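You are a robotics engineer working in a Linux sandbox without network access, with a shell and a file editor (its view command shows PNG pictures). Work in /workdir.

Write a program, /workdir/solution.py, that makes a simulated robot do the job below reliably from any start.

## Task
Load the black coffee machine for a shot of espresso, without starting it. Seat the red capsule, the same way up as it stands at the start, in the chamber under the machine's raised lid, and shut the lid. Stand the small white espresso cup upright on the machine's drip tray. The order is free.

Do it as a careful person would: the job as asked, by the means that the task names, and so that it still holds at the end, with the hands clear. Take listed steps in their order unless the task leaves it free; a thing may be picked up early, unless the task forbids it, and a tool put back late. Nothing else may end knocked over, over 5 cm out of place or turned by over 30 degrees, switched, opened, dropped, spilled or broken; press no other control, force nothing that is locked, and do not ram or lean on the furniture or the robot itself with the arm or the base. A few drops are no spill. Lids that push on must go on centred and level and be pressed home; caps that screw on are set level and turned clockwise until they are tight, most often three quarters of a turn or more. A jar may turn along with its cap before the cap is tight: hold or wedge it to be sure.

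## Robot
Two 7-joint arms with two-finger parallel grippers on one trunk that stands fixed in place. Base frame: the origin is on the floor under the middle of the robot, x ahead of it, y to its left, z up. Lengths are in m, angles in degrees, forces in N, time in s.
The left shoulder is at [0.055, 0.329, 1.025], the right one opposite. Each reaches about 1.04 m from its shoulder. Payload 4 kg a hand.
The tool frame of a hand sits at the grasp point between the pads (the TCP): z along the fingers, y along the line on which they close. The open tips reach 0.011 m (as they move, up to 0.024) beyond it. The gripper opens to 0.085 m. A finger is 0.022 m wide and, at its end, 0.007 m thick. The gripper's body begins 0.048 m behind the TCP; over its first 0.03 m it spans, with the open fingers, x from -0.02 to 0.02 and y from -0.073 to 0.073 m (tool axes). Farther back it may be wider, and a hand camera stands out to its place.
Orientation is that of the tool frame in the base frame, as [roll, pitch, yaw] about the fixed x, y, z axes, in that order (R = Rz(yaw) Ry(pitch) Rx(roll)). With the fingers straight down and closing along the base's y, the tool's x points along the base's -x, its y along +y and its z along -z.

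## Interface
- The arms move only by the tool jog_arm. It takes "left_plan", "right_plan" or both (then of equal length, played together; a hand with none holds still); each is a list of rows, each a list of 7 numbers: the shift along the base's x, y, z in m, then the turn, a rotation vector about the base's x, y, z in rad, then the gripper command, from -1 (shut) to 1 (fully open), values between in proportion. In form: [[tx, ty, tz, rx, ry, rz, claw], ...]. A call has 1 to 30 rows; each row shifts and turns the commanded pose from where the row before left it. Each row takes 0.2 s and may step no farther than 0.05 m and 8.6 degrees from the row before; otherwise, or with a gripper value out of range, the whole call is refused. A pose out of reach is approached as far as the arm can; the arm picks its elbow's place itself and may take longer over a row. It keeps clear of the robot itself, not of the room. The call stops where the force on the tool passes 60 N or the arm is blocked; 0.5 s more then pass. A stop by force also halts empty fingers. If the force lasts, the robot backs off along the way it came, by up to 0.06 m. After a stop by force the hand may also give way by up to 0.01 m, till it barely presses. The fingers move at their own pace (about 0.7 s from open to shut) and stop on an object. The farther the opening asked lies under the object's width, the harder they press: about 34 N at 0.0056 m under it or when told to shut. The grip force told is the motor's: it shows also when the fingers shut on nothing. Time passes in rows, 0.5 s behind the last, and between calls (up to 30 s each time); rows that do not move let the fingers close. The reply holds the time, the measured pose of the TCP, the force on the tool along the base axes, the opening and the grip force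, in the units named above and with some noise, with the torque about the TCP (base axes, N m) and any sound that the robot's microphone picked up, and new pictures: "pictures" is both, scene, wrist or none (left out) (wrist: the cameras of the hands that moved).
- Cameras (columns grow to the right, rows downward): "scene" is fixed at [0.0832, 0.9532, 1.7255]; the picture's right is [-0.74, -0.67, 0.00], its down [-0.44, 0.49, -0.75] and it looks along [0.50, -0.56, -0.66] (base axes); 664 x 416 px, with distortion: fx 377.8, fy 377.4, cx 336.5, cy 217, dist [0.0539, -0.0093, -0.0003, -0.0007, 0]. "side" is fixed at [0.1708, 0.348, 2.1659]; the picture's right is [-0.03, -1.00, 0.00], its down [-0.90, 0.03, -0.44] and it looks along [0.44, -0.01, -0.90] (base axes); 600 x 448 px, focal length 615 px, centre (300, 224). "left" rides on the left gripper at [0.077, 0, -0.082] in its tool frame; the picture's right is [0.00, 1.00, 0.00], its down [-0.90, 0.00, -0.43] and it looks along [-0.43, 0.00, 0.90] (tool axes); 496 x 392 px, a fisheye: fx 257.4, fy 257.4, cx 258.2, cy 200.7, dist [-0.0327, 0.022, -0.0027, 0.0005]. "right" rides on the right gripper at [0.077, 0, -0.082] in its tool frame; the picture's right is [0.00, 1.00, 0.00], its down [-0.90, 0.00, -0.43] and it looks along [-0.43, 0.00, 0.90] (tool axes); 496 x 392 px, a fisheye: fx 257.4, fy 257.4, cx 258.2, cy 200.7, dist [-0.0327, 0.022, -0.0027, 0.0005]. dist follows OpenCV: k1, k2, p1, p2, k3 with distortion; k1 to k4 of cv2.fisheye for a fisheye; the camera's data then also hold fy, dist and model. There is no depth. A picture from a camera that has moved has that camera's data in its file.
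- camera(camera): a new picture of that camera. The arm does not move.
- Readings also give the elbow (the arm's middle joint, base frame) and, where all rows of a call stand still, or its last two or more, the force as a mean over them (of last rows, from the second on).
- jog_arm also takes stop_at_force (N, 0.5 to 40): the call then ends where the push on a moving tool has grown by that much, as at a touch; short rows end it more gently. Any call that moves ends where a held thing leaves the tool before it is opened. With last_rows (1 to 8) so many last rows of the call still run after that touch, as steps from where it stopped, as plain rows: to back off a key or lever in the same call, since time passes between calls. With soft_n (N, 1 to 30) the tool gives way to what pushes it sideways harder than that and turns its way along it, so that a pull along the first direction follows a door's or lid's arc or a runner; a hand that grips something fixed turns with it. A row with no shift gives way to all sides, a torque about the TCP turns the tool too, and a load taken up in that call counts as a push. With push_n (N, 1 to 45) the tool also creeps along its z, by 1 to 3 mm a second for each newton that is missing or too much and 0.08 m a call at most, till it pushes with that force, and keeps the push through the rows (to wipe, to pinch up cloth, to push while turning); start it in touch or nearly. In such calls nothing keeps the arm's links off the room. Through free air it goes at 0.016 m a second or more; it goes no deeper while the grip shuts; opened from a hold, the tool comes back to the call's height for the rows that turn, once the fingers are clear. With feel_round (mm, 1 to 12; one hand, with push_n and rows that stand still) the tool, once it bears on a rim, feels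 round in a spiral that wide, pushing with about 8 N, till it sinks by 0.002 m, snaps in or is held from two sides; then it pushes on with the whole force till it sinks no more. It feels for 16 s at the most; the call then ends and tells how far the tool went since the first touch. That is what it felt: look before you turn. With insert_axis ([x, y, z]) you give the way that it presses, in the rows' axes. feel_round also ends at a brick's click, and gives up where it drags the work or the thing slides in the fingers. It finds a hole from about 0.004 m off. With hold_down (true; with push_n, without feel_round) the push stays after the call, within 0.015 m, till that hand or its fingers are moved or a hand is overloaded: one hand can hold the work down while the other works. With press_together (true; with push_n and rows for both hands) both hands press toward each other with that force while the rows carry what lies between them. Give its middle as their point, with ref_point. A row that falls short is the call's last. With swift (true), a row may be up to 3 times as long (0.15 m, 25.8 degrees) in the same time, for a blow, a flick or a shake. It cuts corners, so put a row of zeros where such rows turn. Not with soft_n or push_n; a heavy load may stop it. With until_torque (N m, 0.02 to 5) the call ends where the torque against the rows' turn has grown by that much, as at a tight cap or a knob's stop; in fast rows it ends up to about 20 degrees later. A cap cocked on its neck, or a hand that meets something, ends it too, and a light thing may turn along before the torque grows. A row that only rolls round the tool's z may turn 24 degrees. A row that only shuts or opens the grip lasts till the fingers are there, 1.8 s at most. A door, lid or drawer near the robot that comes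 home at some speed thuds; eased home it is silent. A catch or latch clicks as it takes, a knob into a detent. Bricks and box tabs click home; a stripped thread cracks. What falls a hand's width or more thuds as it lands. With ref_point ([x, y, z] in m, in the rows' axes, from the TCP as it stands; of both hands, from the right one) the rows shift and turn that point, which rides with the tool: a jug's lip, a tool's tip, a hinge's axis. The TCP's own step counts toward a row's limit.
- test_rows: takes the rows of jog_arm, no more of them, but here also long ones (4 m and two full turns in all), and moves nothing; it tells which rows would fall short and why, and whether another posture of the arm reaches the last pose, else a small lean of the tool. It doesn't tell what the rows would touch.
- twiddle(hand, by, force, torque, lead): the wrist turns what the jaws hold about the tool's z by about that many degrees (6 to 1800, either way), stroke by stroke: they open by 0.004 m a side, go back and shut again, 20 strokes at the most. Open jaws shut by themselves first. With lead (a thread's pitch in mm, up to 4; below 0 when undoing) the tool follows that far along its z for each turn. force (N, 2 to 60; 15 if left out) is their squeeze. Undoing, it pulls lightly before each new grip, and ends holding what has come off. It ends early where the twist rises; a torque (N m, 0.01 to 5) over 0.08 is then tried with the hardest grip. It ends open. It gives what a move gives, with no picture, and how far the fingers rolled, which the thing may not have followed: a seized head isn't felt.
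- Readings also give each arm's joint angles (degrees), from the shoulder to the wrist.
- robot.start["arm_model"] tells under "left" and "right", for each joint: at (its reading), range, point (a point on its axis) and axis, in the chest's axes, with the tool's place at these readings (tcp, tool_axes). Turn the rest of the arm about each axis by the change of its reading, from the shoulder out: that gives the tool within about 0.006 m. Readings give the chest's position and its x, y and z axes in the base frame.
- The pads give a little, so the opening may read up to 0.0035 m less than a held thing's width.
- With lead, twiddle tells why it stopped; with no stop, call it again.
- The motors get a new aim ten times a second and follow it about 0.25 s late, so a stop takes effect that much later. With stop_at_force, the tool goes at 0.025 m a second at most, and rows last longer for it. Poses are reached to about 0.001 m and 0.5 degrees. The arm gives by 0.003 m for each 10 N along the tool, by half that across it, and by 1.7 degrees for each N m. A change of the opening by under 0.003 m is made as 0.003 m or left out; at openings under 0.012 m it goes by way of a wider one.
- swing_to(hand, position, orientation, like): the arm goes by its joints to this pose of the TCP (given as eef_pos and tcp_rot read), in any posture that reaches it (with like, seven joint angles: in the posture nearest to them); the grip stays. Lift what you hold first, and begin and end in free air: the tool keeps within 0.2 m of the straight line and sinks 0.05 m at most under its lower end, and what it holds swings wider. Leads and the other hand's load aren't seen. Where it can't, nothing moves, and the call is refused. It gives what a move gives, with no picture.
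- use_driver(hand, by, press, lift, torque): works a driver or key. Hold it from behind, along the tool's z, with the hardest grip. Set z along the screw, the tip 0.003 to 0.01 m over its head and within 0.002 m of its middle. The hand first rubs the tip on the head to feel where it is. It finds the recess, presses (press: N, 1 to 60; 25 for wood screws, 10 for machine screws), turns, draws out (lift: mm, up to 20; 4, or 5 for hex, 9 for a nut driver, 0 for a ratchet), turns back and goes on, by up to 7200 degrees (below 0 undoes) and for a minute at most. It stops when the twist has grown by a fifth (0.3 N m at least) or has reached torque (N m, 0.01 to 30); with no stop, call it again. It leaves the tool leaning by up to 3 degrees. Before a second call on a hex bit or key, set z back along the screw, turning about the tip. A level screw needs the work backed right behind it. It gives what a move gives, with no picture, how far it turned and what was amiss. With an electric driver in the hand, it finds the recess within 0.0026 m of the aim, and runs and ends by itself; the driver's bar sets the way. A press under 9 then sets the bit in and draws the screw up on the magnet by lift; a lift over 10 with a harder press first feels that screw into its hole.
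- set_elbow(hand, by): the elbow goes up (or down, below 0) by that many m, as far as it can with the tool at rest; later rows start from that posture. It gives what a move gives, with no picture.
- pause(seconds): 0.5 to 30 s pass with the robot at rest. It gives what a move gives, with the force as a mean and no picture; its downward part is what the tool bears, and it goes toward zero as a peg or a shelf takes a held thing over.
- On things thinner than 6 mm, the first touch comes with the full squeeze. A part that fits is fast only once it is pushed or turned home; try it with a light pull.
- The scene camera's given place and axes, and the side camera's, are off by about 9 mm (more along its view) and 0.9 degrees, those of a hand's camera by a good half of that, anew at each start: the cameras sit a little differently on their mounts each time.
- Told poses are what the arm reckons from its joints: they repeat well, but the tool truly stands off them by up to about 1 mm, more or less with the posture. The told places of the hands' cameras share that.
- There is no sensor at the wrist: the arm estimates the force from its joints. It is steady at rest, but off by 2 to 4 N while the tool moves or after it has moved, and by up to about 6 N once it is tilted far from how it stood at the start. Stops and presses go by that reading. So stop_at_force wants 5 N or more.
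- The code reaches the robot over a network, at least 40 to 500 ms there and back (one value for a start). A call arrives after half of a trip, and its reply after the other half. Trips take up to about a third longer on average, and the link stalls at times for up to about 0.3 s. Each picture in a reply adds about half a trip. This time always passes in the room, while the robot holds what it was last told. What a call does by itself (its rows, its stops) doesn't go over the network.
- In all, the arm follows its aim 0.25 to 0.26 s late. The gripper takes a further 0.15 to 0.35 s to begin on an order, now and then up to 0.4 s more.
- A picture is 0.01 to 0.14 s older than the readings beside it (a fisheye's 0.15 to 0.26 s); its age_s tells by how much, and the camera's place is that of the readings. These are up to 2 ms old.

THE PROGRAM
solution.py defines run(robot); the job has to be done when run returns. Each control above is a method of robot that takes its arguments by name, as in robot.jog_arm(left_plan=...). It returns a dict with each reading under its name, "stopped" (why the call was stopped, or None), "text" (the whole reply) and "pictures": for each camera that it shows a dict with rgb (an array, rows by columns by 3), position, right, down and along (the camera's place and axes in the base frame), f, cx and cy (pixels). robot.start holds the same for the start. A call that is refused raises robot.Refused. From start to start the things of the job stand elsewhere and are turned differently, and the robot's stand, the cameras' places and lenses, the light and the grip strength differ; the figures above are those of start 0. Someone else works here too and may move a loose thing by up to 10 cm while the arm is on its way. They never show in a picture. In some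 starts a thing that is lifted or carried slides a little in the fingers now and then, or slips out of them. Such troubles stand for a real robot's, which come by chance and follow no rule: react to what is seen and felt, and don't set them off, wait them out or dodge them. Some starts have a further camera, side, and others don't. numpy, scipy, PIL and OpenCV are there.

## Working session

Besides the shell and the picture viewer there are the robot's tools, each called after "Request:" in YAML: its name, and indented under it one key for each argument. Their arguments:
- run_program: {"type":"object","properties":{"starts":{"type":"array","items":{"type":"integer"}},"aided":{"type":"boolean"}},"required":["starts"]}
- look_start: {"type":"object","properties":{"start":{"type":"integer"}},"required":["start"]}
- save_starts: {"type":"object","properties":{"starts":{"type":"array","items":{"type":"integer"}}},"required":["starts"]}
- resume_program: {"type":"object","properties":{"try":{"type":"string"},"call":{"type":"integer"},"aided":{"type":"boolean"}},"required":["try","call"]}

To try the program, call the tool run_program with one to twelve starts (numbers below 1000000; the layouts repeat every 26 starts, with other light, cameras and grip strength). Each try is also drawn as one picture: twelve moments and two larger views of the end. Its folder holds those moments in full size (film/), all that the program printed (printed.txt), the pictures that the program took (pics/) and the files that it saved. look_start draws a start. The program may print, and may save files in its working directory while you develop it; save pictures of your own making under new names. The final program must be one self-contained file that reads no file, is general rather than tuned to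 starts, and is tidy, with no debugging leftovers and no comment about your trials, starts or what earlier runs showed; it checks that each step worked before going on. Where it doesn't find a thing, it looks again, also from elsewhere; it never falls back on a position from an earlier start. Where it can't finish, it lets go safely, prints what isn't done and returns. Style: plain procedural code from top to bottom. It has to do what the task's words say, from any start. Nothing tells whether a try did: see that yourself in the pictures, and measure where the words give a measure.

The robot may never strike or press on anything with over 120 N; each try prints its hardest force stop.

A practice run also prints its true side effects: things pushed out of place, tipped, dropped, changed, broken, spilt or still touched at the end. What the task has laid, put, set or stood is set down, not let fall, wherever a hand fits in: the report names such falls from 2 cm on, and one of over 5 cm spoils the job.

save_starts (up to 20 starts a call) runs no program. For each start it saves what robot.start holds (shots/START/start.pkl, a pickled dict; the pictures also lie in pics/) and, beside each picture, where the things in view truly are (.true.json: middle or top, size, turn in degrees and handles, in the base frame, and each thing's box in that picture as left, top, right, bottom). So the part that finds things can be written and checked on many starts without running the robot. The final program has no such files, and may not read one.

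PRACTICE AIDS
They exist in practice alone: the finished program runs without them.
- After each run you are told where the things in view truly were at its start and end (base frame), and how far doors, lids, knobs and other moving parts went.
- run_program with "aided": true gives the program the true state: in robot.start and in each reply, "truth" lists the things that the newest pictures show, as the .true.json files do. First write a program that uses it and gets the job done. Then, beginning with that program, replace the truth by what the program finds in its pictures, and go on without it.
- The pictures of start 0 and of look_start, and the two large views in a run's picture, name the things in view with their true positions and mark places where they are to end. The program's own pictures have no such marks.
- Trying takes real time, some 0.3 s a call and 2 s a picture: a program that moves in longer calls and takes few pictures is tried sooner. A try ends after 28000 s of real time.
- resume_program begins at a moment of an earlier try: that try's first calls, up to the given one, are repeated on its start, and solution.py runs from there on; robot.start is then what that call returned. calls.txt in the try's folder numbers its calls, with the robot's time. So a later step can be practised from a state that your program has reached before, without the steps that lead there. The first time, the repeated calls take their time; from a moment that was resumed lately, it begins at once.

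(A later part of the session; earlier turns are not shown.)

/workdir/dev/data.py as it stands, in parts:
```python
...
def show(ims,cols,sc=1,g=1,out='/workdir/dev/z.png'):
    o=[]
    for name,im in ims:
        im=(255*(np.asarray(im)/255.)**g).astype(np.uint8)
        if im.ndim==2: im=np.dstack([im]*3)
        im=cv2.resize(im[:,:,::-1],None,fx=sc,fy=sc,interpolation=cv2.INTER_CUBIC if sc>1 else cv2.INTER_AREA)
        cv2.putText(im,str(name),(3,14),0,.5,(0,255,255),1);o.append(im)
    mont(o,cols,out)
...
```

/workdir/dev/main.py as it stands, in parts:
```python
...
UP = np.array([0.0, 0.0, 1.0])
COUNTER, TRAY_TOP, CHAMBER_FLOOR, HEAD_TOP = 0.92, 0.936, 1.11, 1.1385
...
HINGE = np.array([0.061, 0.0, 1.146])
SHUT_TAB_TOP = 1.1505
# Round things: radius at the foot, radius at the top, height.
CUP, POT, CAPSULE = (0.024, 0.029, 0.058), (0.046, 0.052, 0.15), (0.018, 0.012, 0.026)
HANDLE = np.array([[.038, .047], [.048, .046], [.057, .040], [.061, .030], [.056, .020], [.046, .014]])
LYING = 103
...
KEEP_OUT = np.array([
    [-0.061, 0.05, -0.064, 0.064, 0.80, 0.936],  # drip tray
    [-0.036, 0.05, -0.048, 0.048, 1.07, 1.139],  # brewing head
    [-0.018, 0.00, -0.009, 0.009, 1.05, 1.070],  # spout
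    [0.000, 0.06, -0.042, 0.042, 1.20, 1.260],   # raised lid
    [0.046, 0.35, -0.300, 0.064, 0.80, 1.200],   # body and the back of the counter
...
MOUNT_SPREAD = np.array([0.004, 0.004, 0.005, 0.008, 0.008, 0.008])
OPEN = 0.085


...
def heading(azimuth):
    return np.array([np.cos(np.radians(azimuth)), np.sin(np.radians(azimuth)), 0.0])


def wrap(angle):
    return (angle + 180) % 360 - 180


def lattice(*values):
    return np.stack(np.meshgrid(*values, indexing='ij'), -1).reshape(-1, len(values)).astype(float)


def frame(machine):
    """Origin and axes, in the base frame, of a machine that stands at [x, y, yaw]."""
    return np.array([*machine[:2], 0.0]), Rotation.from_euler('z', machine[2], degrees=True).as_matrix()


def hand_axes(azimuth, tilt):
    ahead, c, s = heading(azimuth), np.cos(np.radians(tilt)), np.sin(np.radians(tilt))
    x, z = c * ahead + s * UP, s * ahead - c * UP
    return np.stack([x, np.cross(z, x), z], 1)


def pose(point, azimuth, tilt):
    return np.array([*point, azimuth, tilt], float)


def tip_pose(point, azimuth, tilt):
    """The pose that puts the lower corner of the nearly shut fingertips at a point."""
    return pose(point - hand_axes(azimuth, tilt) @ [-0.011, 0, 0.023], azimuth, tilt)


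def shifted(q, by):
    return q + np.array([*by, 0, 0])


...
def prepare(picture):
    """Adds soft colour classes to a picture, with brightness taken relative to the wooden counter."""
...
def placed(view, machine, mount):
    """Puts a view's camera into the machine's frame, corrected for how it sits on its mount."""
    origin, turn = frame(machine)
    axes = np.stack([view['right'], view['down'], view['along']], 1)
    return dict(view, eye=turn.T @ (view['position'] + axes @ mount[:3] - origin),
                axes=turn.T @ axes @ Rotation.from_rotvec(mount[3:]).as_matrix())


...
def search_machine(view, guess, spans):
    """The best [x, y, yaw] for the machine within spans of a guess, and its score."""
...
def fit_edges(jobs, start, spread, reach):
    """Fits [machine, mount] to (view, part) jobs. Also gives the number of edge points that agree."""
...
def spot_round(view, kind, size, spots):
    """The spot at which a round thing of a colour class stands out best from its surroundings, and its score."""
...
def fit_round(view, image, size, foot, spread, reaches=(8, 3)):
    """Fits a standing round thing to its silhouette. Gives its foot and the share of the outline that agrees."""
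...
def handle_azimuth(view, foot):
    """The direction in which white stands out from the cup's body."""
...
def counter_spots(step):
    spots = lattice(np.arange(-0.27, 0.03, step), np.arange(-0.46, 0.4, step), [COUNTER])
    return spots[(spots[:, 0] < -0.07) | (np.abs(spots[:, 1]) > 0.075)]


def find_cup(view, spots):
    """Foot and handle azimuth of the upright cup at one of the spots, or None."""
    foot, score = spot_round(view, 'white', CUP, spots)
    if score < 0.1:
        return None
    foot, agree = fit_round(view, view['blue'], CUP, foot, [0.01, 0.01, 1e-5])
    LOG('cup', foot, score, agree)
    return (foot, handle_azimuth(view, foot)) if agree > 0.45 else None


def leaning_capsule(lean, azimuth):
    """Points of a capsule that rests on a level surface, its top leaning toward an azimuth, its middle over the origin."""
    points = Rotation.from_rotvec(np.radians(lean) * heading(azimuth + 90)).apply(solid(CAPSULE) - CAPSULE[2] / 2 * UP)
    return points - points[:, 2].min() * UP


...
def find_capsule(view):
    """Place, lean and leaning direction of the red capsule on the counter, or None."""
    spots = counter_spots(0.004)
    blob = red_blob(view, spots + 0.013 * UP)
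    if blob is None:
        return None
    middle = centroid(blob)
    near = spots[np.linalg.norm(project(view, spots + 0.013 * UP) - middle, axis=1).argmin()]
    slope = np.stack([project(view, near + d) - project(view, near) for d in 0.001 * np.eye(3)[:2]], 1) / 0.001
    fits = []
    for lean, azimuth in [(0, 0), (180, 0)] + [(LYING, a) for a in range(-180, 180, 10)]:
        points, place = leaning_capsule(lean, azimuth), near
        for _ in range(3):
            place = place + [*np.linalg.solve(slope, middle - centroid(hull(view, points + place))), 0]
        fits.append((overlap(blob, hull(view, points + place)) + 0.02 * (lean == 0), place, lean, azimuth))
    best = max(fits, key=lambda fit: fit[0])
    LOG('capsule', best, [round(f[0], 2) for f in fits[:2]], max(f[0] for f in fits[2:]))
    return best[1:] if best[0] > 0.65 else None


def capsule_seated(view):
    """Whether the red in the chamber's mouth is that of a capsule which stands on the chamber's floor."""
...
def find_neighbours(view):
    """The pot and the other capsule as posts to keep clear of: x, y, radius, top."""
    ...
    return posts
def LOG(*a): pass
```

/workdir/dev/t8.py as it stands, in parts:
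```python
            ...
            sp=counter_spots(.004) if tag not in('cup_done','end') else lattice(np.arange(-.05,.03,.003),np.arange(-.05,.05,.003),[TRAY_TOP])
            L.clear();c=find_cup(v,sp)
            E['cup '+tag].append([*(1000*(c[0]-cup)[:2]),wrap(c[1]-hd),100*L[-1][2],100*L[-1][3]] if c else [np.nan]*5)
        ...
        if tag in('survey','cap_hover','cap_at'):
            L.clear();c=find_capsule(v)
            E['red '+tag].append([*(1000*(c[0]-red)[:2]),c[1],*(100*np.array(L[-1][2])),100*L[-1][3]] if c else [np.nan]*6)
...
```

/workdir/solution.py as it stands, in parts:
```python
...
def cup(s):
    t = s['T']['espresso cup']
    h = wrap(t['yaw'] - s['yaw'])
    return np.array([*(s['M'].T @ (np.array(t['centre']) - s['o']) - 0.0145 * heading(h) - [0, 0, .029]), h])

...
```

```bash
cd /workdir/dev; python3 - <<'E'
s=open('main.py').read()
s=s.replace("def LOG(*a): pass\n","")
s=s.replace("(0.024, 0.029, 0.058), (0.046, 0.052, 0.15), (0.018, 0.012, 0.026)","(0.025, 0.030, 0.057), (0.046, 0.052, 0.15), (0.0175, 0.012, 0.026)")
s=s.replace("OPEN = 0.085\n","""
# Finger openings: to reach round a thing and to hold it. The tapered capsule is held only lightly.
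OPENING = {'cup': 0.085, 'capsule': 0.06}
SQUEEZE = {'cup': 0.05, 'capsule': 0.026}
CUP_TILT, CAPSULE_TILT, LID_TILT = 66, 57, 66
""")
a=s.index("def find_cup(view, spots):");b=s.index("def leaning_capsule")
s=s[:a]+'''def find_cup(view):
    """The upright cup on the counter or the tray, with the direction of its handle, or None."""
    tray = lattice(np.arange(-0.05, 0.025, 0.003), np.arange(-0.05, 0.051, 0.003), [TRAY_TOP])
    foot, score = spot_round(view, 'white', CUP, np.vstack([counter_spots(0.003), tray]))
    foot, agree = fit_round(view, view['blue'], CUP, foot, [0.01, 0.01, 1e-5])
    LOG('cup', foot, score, agree)
    if score < 0.1 or agree < 0.55:
        return None
    return dict(place=foot, lean=0, azimuth=handle_azimuth(view, foot))


'''+s[b:]
s=s.replace('''    """Place, lean and leaning direction of the red capsule on the counter, or None."""''','''    """The red capsule on the counter, with how far and which way it leans, or None."""''')
s=s.replace("    return best[1:] if best[0] > 0.65 else None","    return dict(place=best[1], lean=best[2], azimuth=best[3]) if best[0] > 0.65 else None")
s=s.replace("+ 0.02 * (lean == 0)","+ 0.04 * (lean == 0)")
s+='''

# ---------------------------------------------------------------- moving

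def tool(s):
    """Place and axes of the working hand in the base frame."""
    reading, hand = s['reading'], s['hand']
    return np.array(reading[hand + '_eef_pos']), Rotation.from_euler('xyz', reading[hand + '_tcp_rot'], degrees=True).as_matrix()


def here(s):
    """The hand's pose, its azimuth counted on from the last one so that the wrist is never wound round."""
    (origin, turn), (point, axes) = frame(s['machine']), tool(s)
    last = s['azimuth'][s['hand']]
    azimuth = last + wrap(np.degrees(np.arctan2(axes[0, 1], -axes[1, 1])) - last)
    tilt = np.degrees(np.arctan2(axes[:, 2] @ heading(azimuth), -axes[2, 2]))
    return pose(turn.T @ (point - origin), azimuth - s['machine'][2], tilt)


def between(path, step, angle):
    poses = []
    for a, b in zip(path, path[1:]):
        count = int(max(np.linalg.norm((b - a)[:3]) / step, np.linalg.norm((b - a)[3:]) / angle)) + 1
        poses += list(np.linspace(a, b, count + 1)[1:])
    return poses


def rows_along(s, path, step, angle):
    (origin, turn), (point, axes) = frame(s['machine']), tool(s)
    rows = []
    for q in between([here(s), *path], step, angle):
        next_point, next_axes = origin + turn @ q[:3], turn @ hand_axes(*q[3:])
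        rows.append([*(next_point - point), *Rotation.from_matrix(next_axes @ axes.T).as_rotvec()])
        point, axes = next_point, next_axes
    return rows


def plan_argument(s, rows):
    return {s['hand'] + '_plan': [[float(x) for x in (*row, s['opening'] / 0.0425 - 1)] for row in rows]}


def jog(s, rows, **stops):
    s['reading'] = s['robot'].jog_arm(**plan_argument(s, rows), **stops)
    s['azimuth'][s['hand']] = here(s)[3] + s['machine'][2]
    s['click'] |= 'heard: click' in s['reading']['text']
    return not s['reading']['stopped']


def move(s, path, step=0.03, **stops):
    """Follows a path of poses. Tells whether the hand arrived."""
    rows = rows_along(s, path, step, 6) + ([] if stops else [np.zeros(6)])
    if not all(jog(s, rows[i:i + 30], **stops) for i in range(0, len(rows), 30)):
        return False
    error = here(s) - path[-1]
    return np.linalg.norm(error[:3]) < 0.005 and np.linalg.norm(error[3:]) < 3


def reachable(s, path):
    rows = rows_along(s, path, 0.4, 60)
    return len(rows) <= 30 and 'fall short' not in s['robot'].test_rows(**plan_argument(s, rows))['text']


def grip(s, opening):
    if opening != s['opening']:
        s['opening'] = opening
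        jog(s, np.zeros((3, 6)))


def holding(s):
    return s['reading'][s['hand'] + '_finger_gap'] > s['opening'] + 0.001


def set_down(s, goal):
    """Lowers what is held till it touches. Tells whether that was at the goal's height."""
    for force in (5, 9):
        move(s, [shifted(goal, -0.005 * UP)], 0.002, stop_at_force=force)
        if here(s)[2] < goal[2] + 0.003:
            return True
    return False


def look(s):
    return placed(prepare(s['robot'].camera(camera=s['hand'])['pictures'][s['hand']]), s['machine'], s['mount'])


def hand_balls(opening):
    """Balls in the tool's frame that cover the fingers, the gripper, its camera and the wrist."""
    y = opening / 2
    side = np.array([[0, y + .003, .008, .009], [0, y + .003, -.008, .009], [0, y + .012, -.026, .015], [0, y + .012, -.045, .018],
                     [0, .048, -.066, .02], [0, .017, -.068, .02], [.065, .024, -.154, .023]])
    middle = [[-.043, 0, -.091, .017], [-.043, 0, -.104, .017], [.082, 0, -.094, .019], [0, 0, -.125, .04]]
    return np.vstack([side, side * [1, -1, 1, 1], middle, lattice([0], [0], np.arange(-.16, -.33, -.03), [.046])])


def posts(s, without=None):
    """Everything known to stand on the counter: x, y, radius, top."""
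    known = list(s['neighbours'])
    if s['cup'] and without != 'cup':
        foot = s['cup']['place']
        known += [(*foot[:2], CUP[1], foot[2] + CUP[2]), (*(foot + 0.05 * heading(s['cup']['azimuth']))[:2], 0.017, foot[2] + 0.05)]
    if s['capsule'] and without != 'capsule':
        known.append((*s['capsule']['place'][:2], 0.021, COUNTER + (0.036 if s['capsule']['lean'] else CAPSULE[2])))
    return known


def clearance(path, balls, standing):
    centres = np.vstack([q[:3] + balls[:, :3] @ hand_axes(*q[3:]).T for q in path])
    outside = np.maximum(KEEP_OUT[:, ::2] - centres[:, None], centres[:, None] - KEEP_OUT[:, 1::2])
    room = np.linalg.norm(np.maximum(outside, 0), axis=2).min(1)
    for x, y, radius, top in standing:
        outside = [np.hypot(centres[:, 0] - x, centres[:, 1] - y) - radius, centres[:, 2] - top]
        room = np.minimum(room, np.linalg.norm(np.maximum(outside, 0), axis=0))
    return (room - np.tile(balls[:, 3], len(path))).min()


def route(a, b, balls, standing):
    """A clear way from pose a to pose b: up, drawn back from the machine if need be, across and down. Or None."""
    margin = min(0.012, clearance([a, b], balls, standing) - 0.001)
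    for back, rise in ((0, 0), (-.17, 0), (-.22, 0), (0, .06), (-.22, .06), (-.28, 0), (-.22, .12), (-.3, .15)):
        high = [np.r_[q[:2], max(a[2], b[2]) + rise, q[3:]] for q in (a, b)]
        drawn = [np.r_[min(q[0], back), q[1:]] for q in high]
        for way in ([a, high[0], *drawn, high[1], b], [a, np.r_[drawn[0][0], a[1:]], *drawn, high[1], b]):
            way = [q for q, before in zip(way[1:], way) if np.abs(q - before).max() > 1e-6] or [b]
            if clearance(between([a, *way], 0.015, 8), balls, standing) > margin:
                return way
    return None


def travel(s, goal):
    """Takes the empty hand to a pose high in free air, changing the arm's posture if that is needed."""
    way = route(here(s), goal, hand_balls(s['opening']), posts(s))
    if way is None:
        return False
    if move(s, way):
        return True
    if s['reading']['stopped'] or here(s)[0] > -0.2 or here(s)[2] < 1.15:
        return False
    origin, turn = frame(s['machine'])
    try:
        s['reading'] = s['robot'].swing_to(hand=s['hand'], position=(origin + turn @ goal[:3]).tolist(),
                                           orientation=Rotation.from_matrix(turn @ hand_axes(*goal[3:])).as_euler('xyz', degrees=True).tolist())
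    except s['robot'].Refused:
        return False
    s['azimuth'][s['hand']] = goal[3] + s['machine'][2]
    return not s['reading']['stopped']


def reach_azimuth(s, point):
    """The direction from the working arm's shoulder to a point."""
    origin, turn = frame(s['machine'])
    start = s['robot'].start
    way = point - turn.T @ (np.add(start['arm_model'][s['hand']]['point'][1], start['chest position']) - origin)
    return np.degrees(np.arctan2(way[1], way[0]))


# ---------------------------------------------------------------- step 1: the machine

def raise_hand(s, hand, machine):
    """Makes a hand the working one and turns its camera to the front, after sending the other one back."""
    if s['hand'] not in (None, hand):
        origin, turn = frame(s['machine'])
        rest = turn.T @ (s['robot'].start[s['hand'] + '_eef_pos'] - origin)
        move(s, [pose([*rest[:2], 1.21], here(s)[3], 0)])
    s.update(hand=hand, machine=np.array(machine, float), mount=np.zeros(6))
    s['front'] = 0.45 * reach_azimuth(s, np.zeros(3))
    q = here(s)
    return move(s, [pose([*q[:2], 1.2], (q[3] + s['front']) / 2, q[4]), pose([*q[:2], 1.21], s['front'], q[4])])


def measure_machine(s, guess):
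    """Looks at the machine with the nearer hand, and fits its place and the camera's mount together."""
    if not (raise_hand(s, 'left' if guess[1] > 0 else 'right', guess) and travel(s, pose([-0.3, 0, 1.22], s['front'], 55))):
        return False
    view = look(s)
    s['machine'], score = search_machine(view, guess, [0.11, 0.11, 16])
    LOG('confirm', s['machine'], score)
    if score < 0.1:
        return False
    jobs = []
    for turn in (-15, 10, None):
        point, axes = tool(s)
        in_tool = dict(view, position=axes.T @ (view['position'] - point), **{k: axes.T @ view[k] for k in ('right', 'down', 'along')})
        jobs += [(view, 'mouth'), (view, 'tray'), (in_tool, 'left pad'), (in_tool, 'right pad')]
        fit, agree = fit_edges(jobs, np.r_[s['machine'], np.zeros(6)], np.r_[0.05, 0.05, 20, MOUNT_SPREAD], 18)
        LOG('machine', fit, agree, len(jobs))
        if agree < 15 * len(jobs):
            return False
        s['machine'], s['mount'] = fit[:3], fit[3:]
        s['front'] = 0.45 * reach_azimuth(s, np.zeros(3))
        if turn is not None:
            if not move(s, [pose(1.19 * UP - 0.12 * heading(s['front'] + turn), s['front'] + turn, 60)]):
                return False
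            view = look(s)
    return True


def find_machine(s):
    """Takes a first guess from a fixed camera or, failing that, from a raised hand's."""
    robot = s['robot']
    for camera in ('scene', 'side', 'left', 'right'):
        if camera not in robot.start['pictures']:
            continue
        if camera in ('left', 'right'):
            raise_hand(s, camera, [0, 0, 0])
            move(s, [pose([0.38, 0.3 if camera == 'left' else -0.3, 1.25], 0, 55)])
        guess, score = search_machine(prepare(robot.camera(camera=camera)['pictures'][camera]), [0.72, 0, 0], [0.42, 0.9, 80])
        LOG('guess', camera, guess, score)
        if score > 0.12 and measure_machine(s, guess):
            return True
    return False


# ---------------------------------------------------------------- picking up

def find(view, name):
    return find_cup(view) if name == 'cup' else find_capsule(view)


def survey(s, name):
    """Looks over the counter, from further places if the thing wanted doesn't show."""
    grip(s, OPENING['cup'])
    for i, (x, y, turn, tilt) in enumerate(((-.36, -.06, 0, 45), (-.33, .14, 0, 35), (-.33, -.24, 0, 35), (-.22, .14, -20, 45), (-.22, -.26, 10, 45))):
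        if not travel(s, pose([x, y, 1.21], s['front'] + turn, tilt)):
            continue
        view = look(s)
        if i == 0:
            s.update(neighbours=find_neighbours(view), cup=find_cup(view), capsule=find_capsule(view))
        else:
            s[name] = find(view, name)
        if s[name]:
            return True
    return False


def first_workable(s, name, options):
    """The best of the (cost, grasp, ending, last) options whose whole way is clear and within reach, or None."""
    thing, others, rated = s[name], posts(s, name), []
    for cost, grasp, ending, last in options:
        hover = shifted(grasp, 0.05 * UP - 0.02 * np.sin(np.radians(grasp[4])) * heading(grasp[3]))
        room = clearance([grasp, hover], hand_balls(OPENING[name]) * [1, 1, 1, 1], [p for p in others])
        if room > -0.001:
            rated.append((cost + abs(grasp[3] - 0.6 * reach_azimuth(s, grasp[:3])) + 2000 * max(0, 0.02 - room), grasp, hover, ending, last))
    for _, grasp, hover, ending, last in sorted(rated, key=lambda option: option[0])[:40]:
        parts = [(0.03 * UP, 0.031), (0.028 * UP + 0.045 * heading(thing['azimuth']), 0.023)] if name == 'cup' else [(0.014 * UP, 0.018)]
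        load = [[*((thing['place'] + part - grasp[:3]) @ hand_axes(*grasp[3:])), radius] for part, radius in parts]
        balls, lifted = np.vstack([hand_balls(SQUEEZE[name] + 0.006), load]), shifted(grasp, 0.04 * UP)
        way, carry = route(here(s), hover, hand_balls(OPENING[name]), posts(s)), route(lifted, ending[0], balls, others)
        if way and carry and clearance(ending[:1], balls, others) > 0.003 and reachable(s, [*way, grasp, lifted, *carry, *ending[1:]]):
            return dict(way=way, hover=hover, grasp=grasp, lifted=lifted, carry=carry + ending[1:-1], goal=ending[-1], last=last, balls=balls)
    return None


def free_spots(s, name):
    """A few open places on the counter in front of the machine."""
    spots = lattice([-0.16, -0.2], [0.11, 0.05, -0.17], [COUNTER])
    return [p for p in spots if all(np.hypot(p[0] - x, p[1] - y) > radius + 0.07 for x, y, radius, _ in posts(s, name))][:3]


def changed(before, after):
    return (np.linalg.norm(after['place'] - before['place']) > 0.006 or after['lean'] != before['lean']
            or abs(wrap(after['azimuth'] - before['azimuth'])) > (21 if after['lean'] else 9))


def pick_up(s, name, plan):
    """Grips and lifts a thing, looking again on the way in case it has been moved. Gives the plan followed, or None."""
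    grip(s, OPENING[name])
    for _ in range(5):
        job, before = plan(s), s[name]
        LOG('plan', name, before, job and (job['grasp'], job['goal'], job['last']))
        if job is None or not move(s, job['way']):
            return None
        s[name] = find(look(s), name)
        if s[name] is None:
            return None
        if changed(before, s[name]):
            continue
        job['grasp'] = shifted(job['grasp'], s[name]['place'] - before['place'])
        arrived = move(s, [job['grasp']], 0.005, stop_at_force=9)
        seen = find(look(s), name)
        if arrived and seen and np.linalg.norm(seen['place'] - s[name]['place']) < 0.004:
            grip(s, SQUEEZE[name])
            if holding(s) and move(s, [job['lifted']], 0.01) and holding(s):
                s[name] = None
                return job
            let_go(s, name, job)
            return None
        move(s, [job['hover']], 0.012)
        s[name] = seen or find(look(s), name)
        if s[name] is None:
            return None
    return None


def let_go(s, name, job):
    """Stands what is still in the hand back where it was taken from, and opens."""
    if not holding(s):
        print(f'The {name} is not in the hand; looking for it again.')
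        return
    move(s, route(here(s), job['lifted'], job['balls'], posts(s, name)) or [*job['carry'][::-1], job['lifted']], 0.02)
    release(s, name, job['grasp'])


def release(s, name, goal):
    set_down(s, goal)
    grip(s, OPENING[name])
    move(s, [shifted(here(s), 0.06 * UP)], 0.012)


def bring(s, name, plan, finish):
    """One try at taking a thing to its place, or to a spot from which it can be taken there."""
    job = pick_up(s, name, plan)
    if job is None:
        return False
    if not (move(s, job['carry'], 0.018) and holding(s)):
        let_go(s, name, job)
    elif job['last']:
        return finish(s, job)
    else:
        release(s, name, job['goal'])
    return False


# ---------------------------------------------------------------- step 2: the cup

def cup_grasp(foot, azimuth, tilt):
    return pose(foot - 0.003 * heading(azimuth) + 0.055 * UP, azimuth, tilt)


def cup_goal(handle):
    """Under the spout, or as near to it as the handle allows."""
    return np.array([min(-0.01, 0.037 - 0.068 * np.cos(np.radians(handle))), 0, TRAY_TOP])


def cup_on_tray(cup):
    return bool(cup) and cup['place'][2] > TRAY_TOP - 0.003 and np.linalg.norm(cup['place'] - cup_goal(cup['azimuth'])) < 0.012


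def plan_cup(s):
    """The fingers go round the body with the handle before or behind them. A steep grip serves to move the cup into the open."""
    foot, handle = s['cup']['place'], s['cup']['azimuth']
    direct, staged = [], []
    for twist in (-45, -35, -20, 0, 20, 35, 45, 150, 160, 170, 180, -170, -160, -150):
        azimuth = wrap(handle - twist)
        entry = float(np.clip(np.sign(twist) * 48 - twist, -12, 12)) if abs(twist) < 90 else 0.0
        goal = cup_grasp(cup_goal(entry + twist), entry, CUP_TILT)
        if abs(azimuth) < 100:
            direct.append((60 * (abs(twist) < 30), cup_grasp(foot, azimuth, CUP_TILT), [shifted(goal, [-0.11, 0, 0.015]), shifted(goal, [-0.11, 0, 0.015]), goal], True))
        for spot in free_spots(s, 'cup') if abs(twist) < 90 and abs(azimuth) < 130 else []:
            goal = cup_grasp(spot, np.sign(twist + 1) * 40 - twist, 25)
            staged.append((0, cup_grasp(foot, azimuth, 25), [shifted(goal, 0.04 * UP), shifted(goal, 0.01 * UP), goal], False))
    return first_workable(s, 'cup', direct) or first_workable(s, 'cup', staged)


def stand_cup(s, job):
    """From in front of the tray: sees how the cup sits in the fingers, stands it on the tray and checks."""
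    view, before, azimuth = look(s), here(s), job['goal'][3]
    expected = before[:3] - cup_grasp(np.zeros(3), azimuth, CUP_TILT)[:3]
    foot, agree = fit_round(view, view['blue'], CUP, expected, [0.01, 0.01, 0.01], (16, 6, 3))
    LOG('held cup', foot - expected, agree)
    goal = shifted(job['goal'], expected - foot)
    if not (agree > 0.35 and np.linalg.norm(foot - expected) < 0.015 and move(s, [shifted(goal, [-0.09, 0, 0.014]), shifted(goal, 0.012 * UP)], 0.005, stop_at_force=10)
            and holding(s) and set_down(s, goal)):
        move(s, [before], 0.012)
        let_go(s, 'cup', job)
        return False
    grip(s, 0.078)
    move(s, [shifted(here(s), 0.012 * UP - 0.03 * heading(azimuth)), shifted(before, 0.03 * UP)], 0.012)
    s['cup'] = find_cup(look(s))
    return cup_on_tray(s['cup'])


# ---------------------------------------------------------------- step 3: the capsule

def capsule_grasp(foot, azimuth):
    return tip_pose(foot + 0.008 * heading(azimuth) + 0.012 * UP, azimuth, CAPSULE_TILT)


def flange_grasp(flange, azimuth, tilt):
    """The pose in which the pads, near their tips, lie on either side of the flange."""
    return pose(np.r_[flange[:2], max(flange[2], COUNTER + 0.019)] - 0.015 * hand_axes(azimuth, tilt)[:, 2], azimuth, tilt)


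def plan_capsule(s):
    """A standing capsule goes to the chamber. One that has fallen over or is hemmed in is first stood in the open."""
    place, lean, towards = (s['capsule'][key] for key in ('place', 'lean', 'azimuth'))
    front, direct, staged = s['front'], [], []
    if lean == 0:
        goal = capsule_grasp((HEAD_TOP - 0.0105) * UP, front)
        ending = [shifted(goal, z * UP - back * heading(front)) for back, z in ((0.13, -0.1), (0.13, 0.025), (0.06, 0.025), (0, 0))]
        direct = [(0, capsule_grasp(place, azimuth), ending, True) for azimuth in range(-90, 91, 10)]
    flange = place + leaning_capsule(lean, towards)[:60].mean(0)
    if lean == LYING:
        turns = [(towards, -22, 58), (wrap(towards + 180), 58, -22)]
    else:
        turns = [(azimuth, *tilts) for azimuth in range(-90, 91, 30) for tilts in (((-22, 58), (58, -22)) if lean else ((0, 0), (25, 25)))]
    for azimuth, tilt, final_tilt in turns:
        for spot in free_spots(s, 'capsule'):
            goal = flange_grasp(spot, front, final_tilt)
            staged.append((0, flange_grasp(flange, azimuth, tilt), [shifted(goal, 0.05 * UP), shifted(goal, 0.01 * UP), goal], False))
    return first_workable(s, 'capsule', direct) or first_workable(s, 'capsule', staged)


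def held_capsule(s, view):
    """The capsule's foot as seen from the TCP, or None if it no longer sits well in the fingers."""
    q = here(s)
    expected = q[:3] - capsule_grasp(np.zeros(3), q[3])[:3]
    foot, agree = fit_round(view, view['redness'], CAPSULE, expected, [0.005, 0.003, 1e-5], (12, 4, 3))
    LOG('held capsule', foot - expected, agree)
    return foot - q[:3] if holding(s) and agree > 0.3 and np.linalg.norm(foot - expected) < 0.007 else None


def lower_into_chamber(s, goal):
    """Centres the capsule over the mouth by sight and lowers it till the fingertips are just over the head."""
    view = look(s)
    fit, agree = fit_edges([(view, 'mouth')], np.r_[s['machine'], s['mount']], np.r_[0.005, 0.005, 1e-3, np.full(6, 1e-6)], 8)
    LOG('mouth', fit[:3] - s['machine'], agree)
    if agree >= 20:
        s['machine'] = fit[:3]
    offset = held_capsule(s, placed(view, s['machine'], s['mount']))
    for nudge in ([0, 0], [0, 0], [0.002, 0], [-0.002, 0], [0, 0.002], [0, -0.002]):
        if offset is None or not move(s, [np.r_[-offset[:2], goal[2] + 0.021, goal[3:]]], 0.01):
            return False
        offset = held_capsule(s, look(s))
        if offset is None:
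            return False
        aim = np.r_[nudge - offset[:2], goal[2:]]
        move(s, [shifted(aim, 0.017 * UP), aim], 0.002, stop_at_force=6)
        if here(s)[2] < goal[2] + 0.003:
            return holding(s)
    return False


def seat_capsule(s, job):
    """From in front of the chamber: puts the capsule in, lets go and checks."""
    before = here(s)
    if not lower_into_chamber(s, job['goal']):
        move(s, [np.r_[here(s)[:2], before[2:]], *job['carry'][:-4:-1]], 0.015)
        let_go(s, 'capsule', job)
        return False
    grip(s, 0.045)
    move(s, [shifted(here(s), 0.015 * UP), shifted(before, -0.02 * heading(before[3]))], 0.012)
    return capsule_seated(look(s))


def capsule_in_chamber(s):
    """Looks into the chamber from two sides."""
    for turn in (-15, 10):
        if travel(s, pose(1.19 * UP - 0.1 * heading(s['front'] + turn), s['front'] + turn, 57)) and capsule_seated(look(s)):
            return True
    return False


# ---------------------------------------------------------------- step 4: the lid

def lid_pose(s, angle):
    """The shut fingertips on the lid's tab, with the lid at an angle."""
    return tip_pose(HINGE + 0.109 * np.array([-np.cos(np.radians(angle)), 0, np.sin(np.radians(angle))]), s['front'], LID_TILT)


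def feel_lid(s):
    """Touches the tab from above. Gives how far it stands over its height when latched."""
    latched = shifted(lid_pose(s, 0), (SHUT_TAB_TOP - HINGE[2]) * UP)
    move(s, [shifted(latched, 0.014 * UP)], 0.005, stop_at_force=12)
    move(s, [shifted(latched, -0.015 * UP)], 0.002, stop_at_force=8)
    LOG('lid', here(s)[2] - latched[2], s['click'])
    return here(s)[2] - latched[2]


def press_lid(s):
    """Presses ever harder till the catch clicks, then takes the whole push back."""
    pushes = 0
    while pushes < 18 and not s['click'] and s['reading'][s['hand'] + '_ft_force'][2] < 51:
        pushes += 1
        if not jog(s, [[0, 0, -0.002, 0, 0, 0]] * 2 + [np.zeros(6)] * 2):
            pushes = 0
            break
    jog(s, [[0, 0, 0.004, 0, 0, 0]] * (pushes + 3) + [np.zeros(6)])


def shut_lid(s):
    grip(s, 0)
    above = [tip_pose([x, 0, 1.275], s['front'], LID_TILT) for x in (-0.07, 0.034)]
    arc = [lid_pose(s, angle) for angle in range(75, 9, -5)]
    if not (move(s, above[:1], 0.02) and move(s, above[1:], 0.015)):
        return False
    s['click'] = False
    move(s, arc, 0.007)
    height = feel_lid(s)
    for _ in range(3):
        if height > 0.009 or (height < 0.002 and s['click']):
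            break
        clicked, s['click'] = s['click'], False
        press_lid(s)
        s['click'] |= clicked
        height = feel_lid(s)
    move(s, [shifted(here(s), 0.03 * UP), pose([-0.15, 0, 1.21], s['front'], 60)], 0.015)
    return height < 0.002 or (s['click'] and height < 0.0035)


# ---------------------------------------------------------------- the job

def run(robot):
    wrists = {hand: robot.start['arm_model'][hand] for hand in ('left', 'right')}
    s = dict(robot=robot, reading=robot.start, hand=None, opening=OPENING['cup'], click=False, neighbours=[], cup=None, capsule=None,
             azimuth={hand: 180 * np.sign(arm['at'][6] * arm['axis'][6][2]) for hand, arm in wrists.items()})
    if not find_machine(s):
        print('Not done: the coffee machine was not found, and nothing was moved.')
        return
    stood = seated = False
    for _ in range(2):
        for _ in range(3):
            if not stood and survey(s, 'cup'):
                stood = cup_on_tray(s['cup']) or bring(s, 'cup', plan_cup, stand_cup)
        for _ in range(4):
            if seated:
                break
            if not survey(s, 'capsule'):
                seated = capsule_in_chamber(s)
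                break
            seated = bring(s, 'capsule', plan_capsule, seat_capsule)
    shut = seated and shut_lid(s)
    stood = survey(s, 'cup') and cup_on_tray(s['cup'])
    left = [text for done, text in ((stood, 'the cup does not stand on the tray'), (seated, 'the capsule is not seated'),
                                    (shut, 'the lid is not shut')) if not done]
    print('Not done: ' + '; '.join(left) + '.' if left else 'Done: cup on the tray, capsule seated, lid shut.')
'''
open('main.py','w').write(s)
E
cat > tail.py <<'E'


# ---- development logging
import pickle
np.set_printoptions(suppress=True, linewidth=250)
_F = []
def _fmt(x):
    if isinstance(x, np.ndarray): return str(np.round(x, 4).tolist()).replace(' ', '')
    if isinstance(x, (float, np.floating)): return str(round(float(x), 4))
    if isinstance(x, dict): return '{' + ' '.join(f'{k}={_fmt(v)}' for k, v in x.items()) + '}'
    if isinstance(x, (list, tuple)): return '(' + ' '.join(map(_fmt, x)) + ')'
    return str(x)
def LOG(*a):
    if not _F: _F.append(open('log.txt', 'w'))
    print(*map(_fmt, a), file=_F[0], flush=True)
_move, _grip, _look, _reach = move, grip, look, reachable
_pics = []
def move(s, path, *a, **k):
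    ok = _move(s, path, *a, **k); r = s['reading']; h = s['hand']
    LOG('  move', ok, np.round(path[-1], 3), 'err', np.round((here(s) - path[-1]) * [1e3, 1e3, 1e3, 1, 1], 1), str(r['stopped'] or '')[15:70], np.array(r[h + '_joint angles']).astype(int), r[h + '_ft_force'], r[h + '_finger_gap'], r['time_s'], r.get('heard') or '')
    return ok
def grip(s, o):
    _grip(s, o); r = s['reading']; LOG('  grip', o, r[s['hand'] + '_finger_gap'], r[s['hand'] + '_finger_force'], r.get('heard') or '')
def reachable(s, path):
    ok = _reach(s, path)
    if not ok: LOG('  unreachable', path[-1])
    return ok
def look(s):
    import sys
    r = s['robot'].camera(camera=s['hand']); pic = r['pictures'][s['hand']]
    o, M = frame(s['machine']); out = []
    for t in r.get('truth', []):
        if t['name'] in ('coffee capsule', 'espresso cup', 'capsule chamber'):
            p = M.T @ (np.array(t.get('centre', t.get('top'))) - o)
            if t['name'] == 'espresso cup': p = p - .0195 * heading(t['yaw'] - s['machine'][2]) - [0, 0, .029]
            if t['name'] == 'coffee capsule':
                p = p - [0, 0, .013]
                if np.linalg.norm(p[:2] - [-.176, -.06]) < .01: continue
            out.append((t['name'].split()[1], p, round(wrap(t['yaw'] - s['machine'][2])), t.get('tilt')))
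    tag = sys._getframe(1).f_code.co_name
    LOG('  look', len(_pics), tag, *out)
    _pics.append(dict(tag=tag, pic=pic, machine=s['machine'], mount=s['mount'], truth=out, here=here(s), hand=s['hand'], reading={k: v for k, v in s['reading'].items() if k not in ('pictures', 'truth')}))
    return placed(prepare(pic), s['machine'], s['mount'])
_run = run
def run(robot):
    try: _run(robot)
    finally: pickle.dump(_pics, open('pics.pkl', 'wb'))
E
cat > build.sh <<'E'
#!/bin/bash
cd /workdir
if [ "$1" = final ]; then grep -v '^ *LOG(' dev/main.py > solution.py; else cat dev/main.py dev/tail.py $@ > solution.py; fi
python3 -m py_compile solution.py && wc -l solution.py
E
chmod +x build.sh; ./build.sh; sed -i 's/c=find_cup(v,sp)/c=find_cup(v);c=c and (c["place"],c["azimuth"])/; s/c=find_capsule(v)/c=find_capsule(v);c=c and (c["place"],c["lean"])/' t8.py; python3 t8.py
```

```text
968 solution.py
cup survey 10 nan 0 mean [ 2.9 -1.2 -0.4 57.2 93.3] min [ 0.6 -4.3 -2.4 34.7 75. ] max [  4.5   0.7   1.5  95.7 100. ]
posts 10 nan 0 mean [ 1.5 -1.  52.9 -1.  -0.7 98.5] min [ 1.  -1.  48.1 -1.  -1.  95.8] max [  6.   -1.   53.9  -1.    2.  100. ]
red survey 10 nan 0 mean [ 0.5 -1.2  0.  96.9 85.3 88.5] min [-0.5 -4.1  0.  93.  82.  84. ] max [ 1.4  0.2  0.  99.  88.  95.3]
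cup cup_hover 10 nan 4 mean [  1.4  -0.3 -13.6  47.5  94.1] min [  0.2  -0.9 -81.7  24.7  87.5] max [  2.3   0.2   1.1  96.3 100. ]
cup cup_at 10 nan 5 mean [ 1.2 -0.2  0.7 35.5 92.5] min [ 0.1 -1.  -0.9 15.7 87.5] max [ 2.3  0.5  1.5 78.2 97.9]
cup held 27 nan 0 mean [ 3.2 -0.1 -2.5 73.6] min [ 0.3 -2.2 -4.9 45.8] max [ 5.8  3.6  1.1 85.4]
cup cup_done 10 nan 0 mean [ 2.5 -0.2  0.7 83.7 94. ] min [ 0.1 -1.8 -1.5 65.1 85.4] max [  3.7   1.2   2.2 100.  100. ]
red cap_hover 10 nan 0 mean [  0.9   0.2   0.  101.2  77.6  84.2] min [  0.1  -0.9   0.  100.   75.   83.6] max [  1.5   1.8   0.  102.   79.   84.7]
red cap_at 10 nan 0 mean [  0.7  -0.    0.  101.4  74.3  84.4] min [  0.1  -0.7   0.  101.   73.   83.8] max [  1.4   1.3   0.  102.   77.   85. ]
cap_held 9 nan 0 mean [ 0.6 -0.3  0.4 55.3] min [-0.1 -0.8 -0.2 41.7] max [ 1.9  0.7  0.9 68.8]
cap_pre 9 nan 0 mean [ 0.6 -0.5  0.5 66.4] min [ 0.1 -1.  -0.6 50. ] max [ 1.5  0.   3.3 77.1]
mouth 9 nan 0 mean [ 0.  -0.4  0.2 -0.5 28.8 -0.4 -0. ] min [-1.  -1.9 -0.4 -1.6 26.  -1.6 -1.4] max [ 1.1  0.9  1.1  0.4 32.   0.2  1.4]
cap_over 9 nan 0 mean [ 0.1 -0.3  0.4 65. ] min [-0.6 -1.2 -1.2 47.9] max [ 1.1  0.5  3.5 81.2]
seated 9 nan 0 mean [90.9] min [87.7] max [93.8]
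cup end 10 nan 0 mean [ 3.1 -0.  17.  81.3 85.2] min [ 1.6 -1.3 -7.4 60.5 72.9] max [  4.7   1.3 175.1  99.6  95.8]
```

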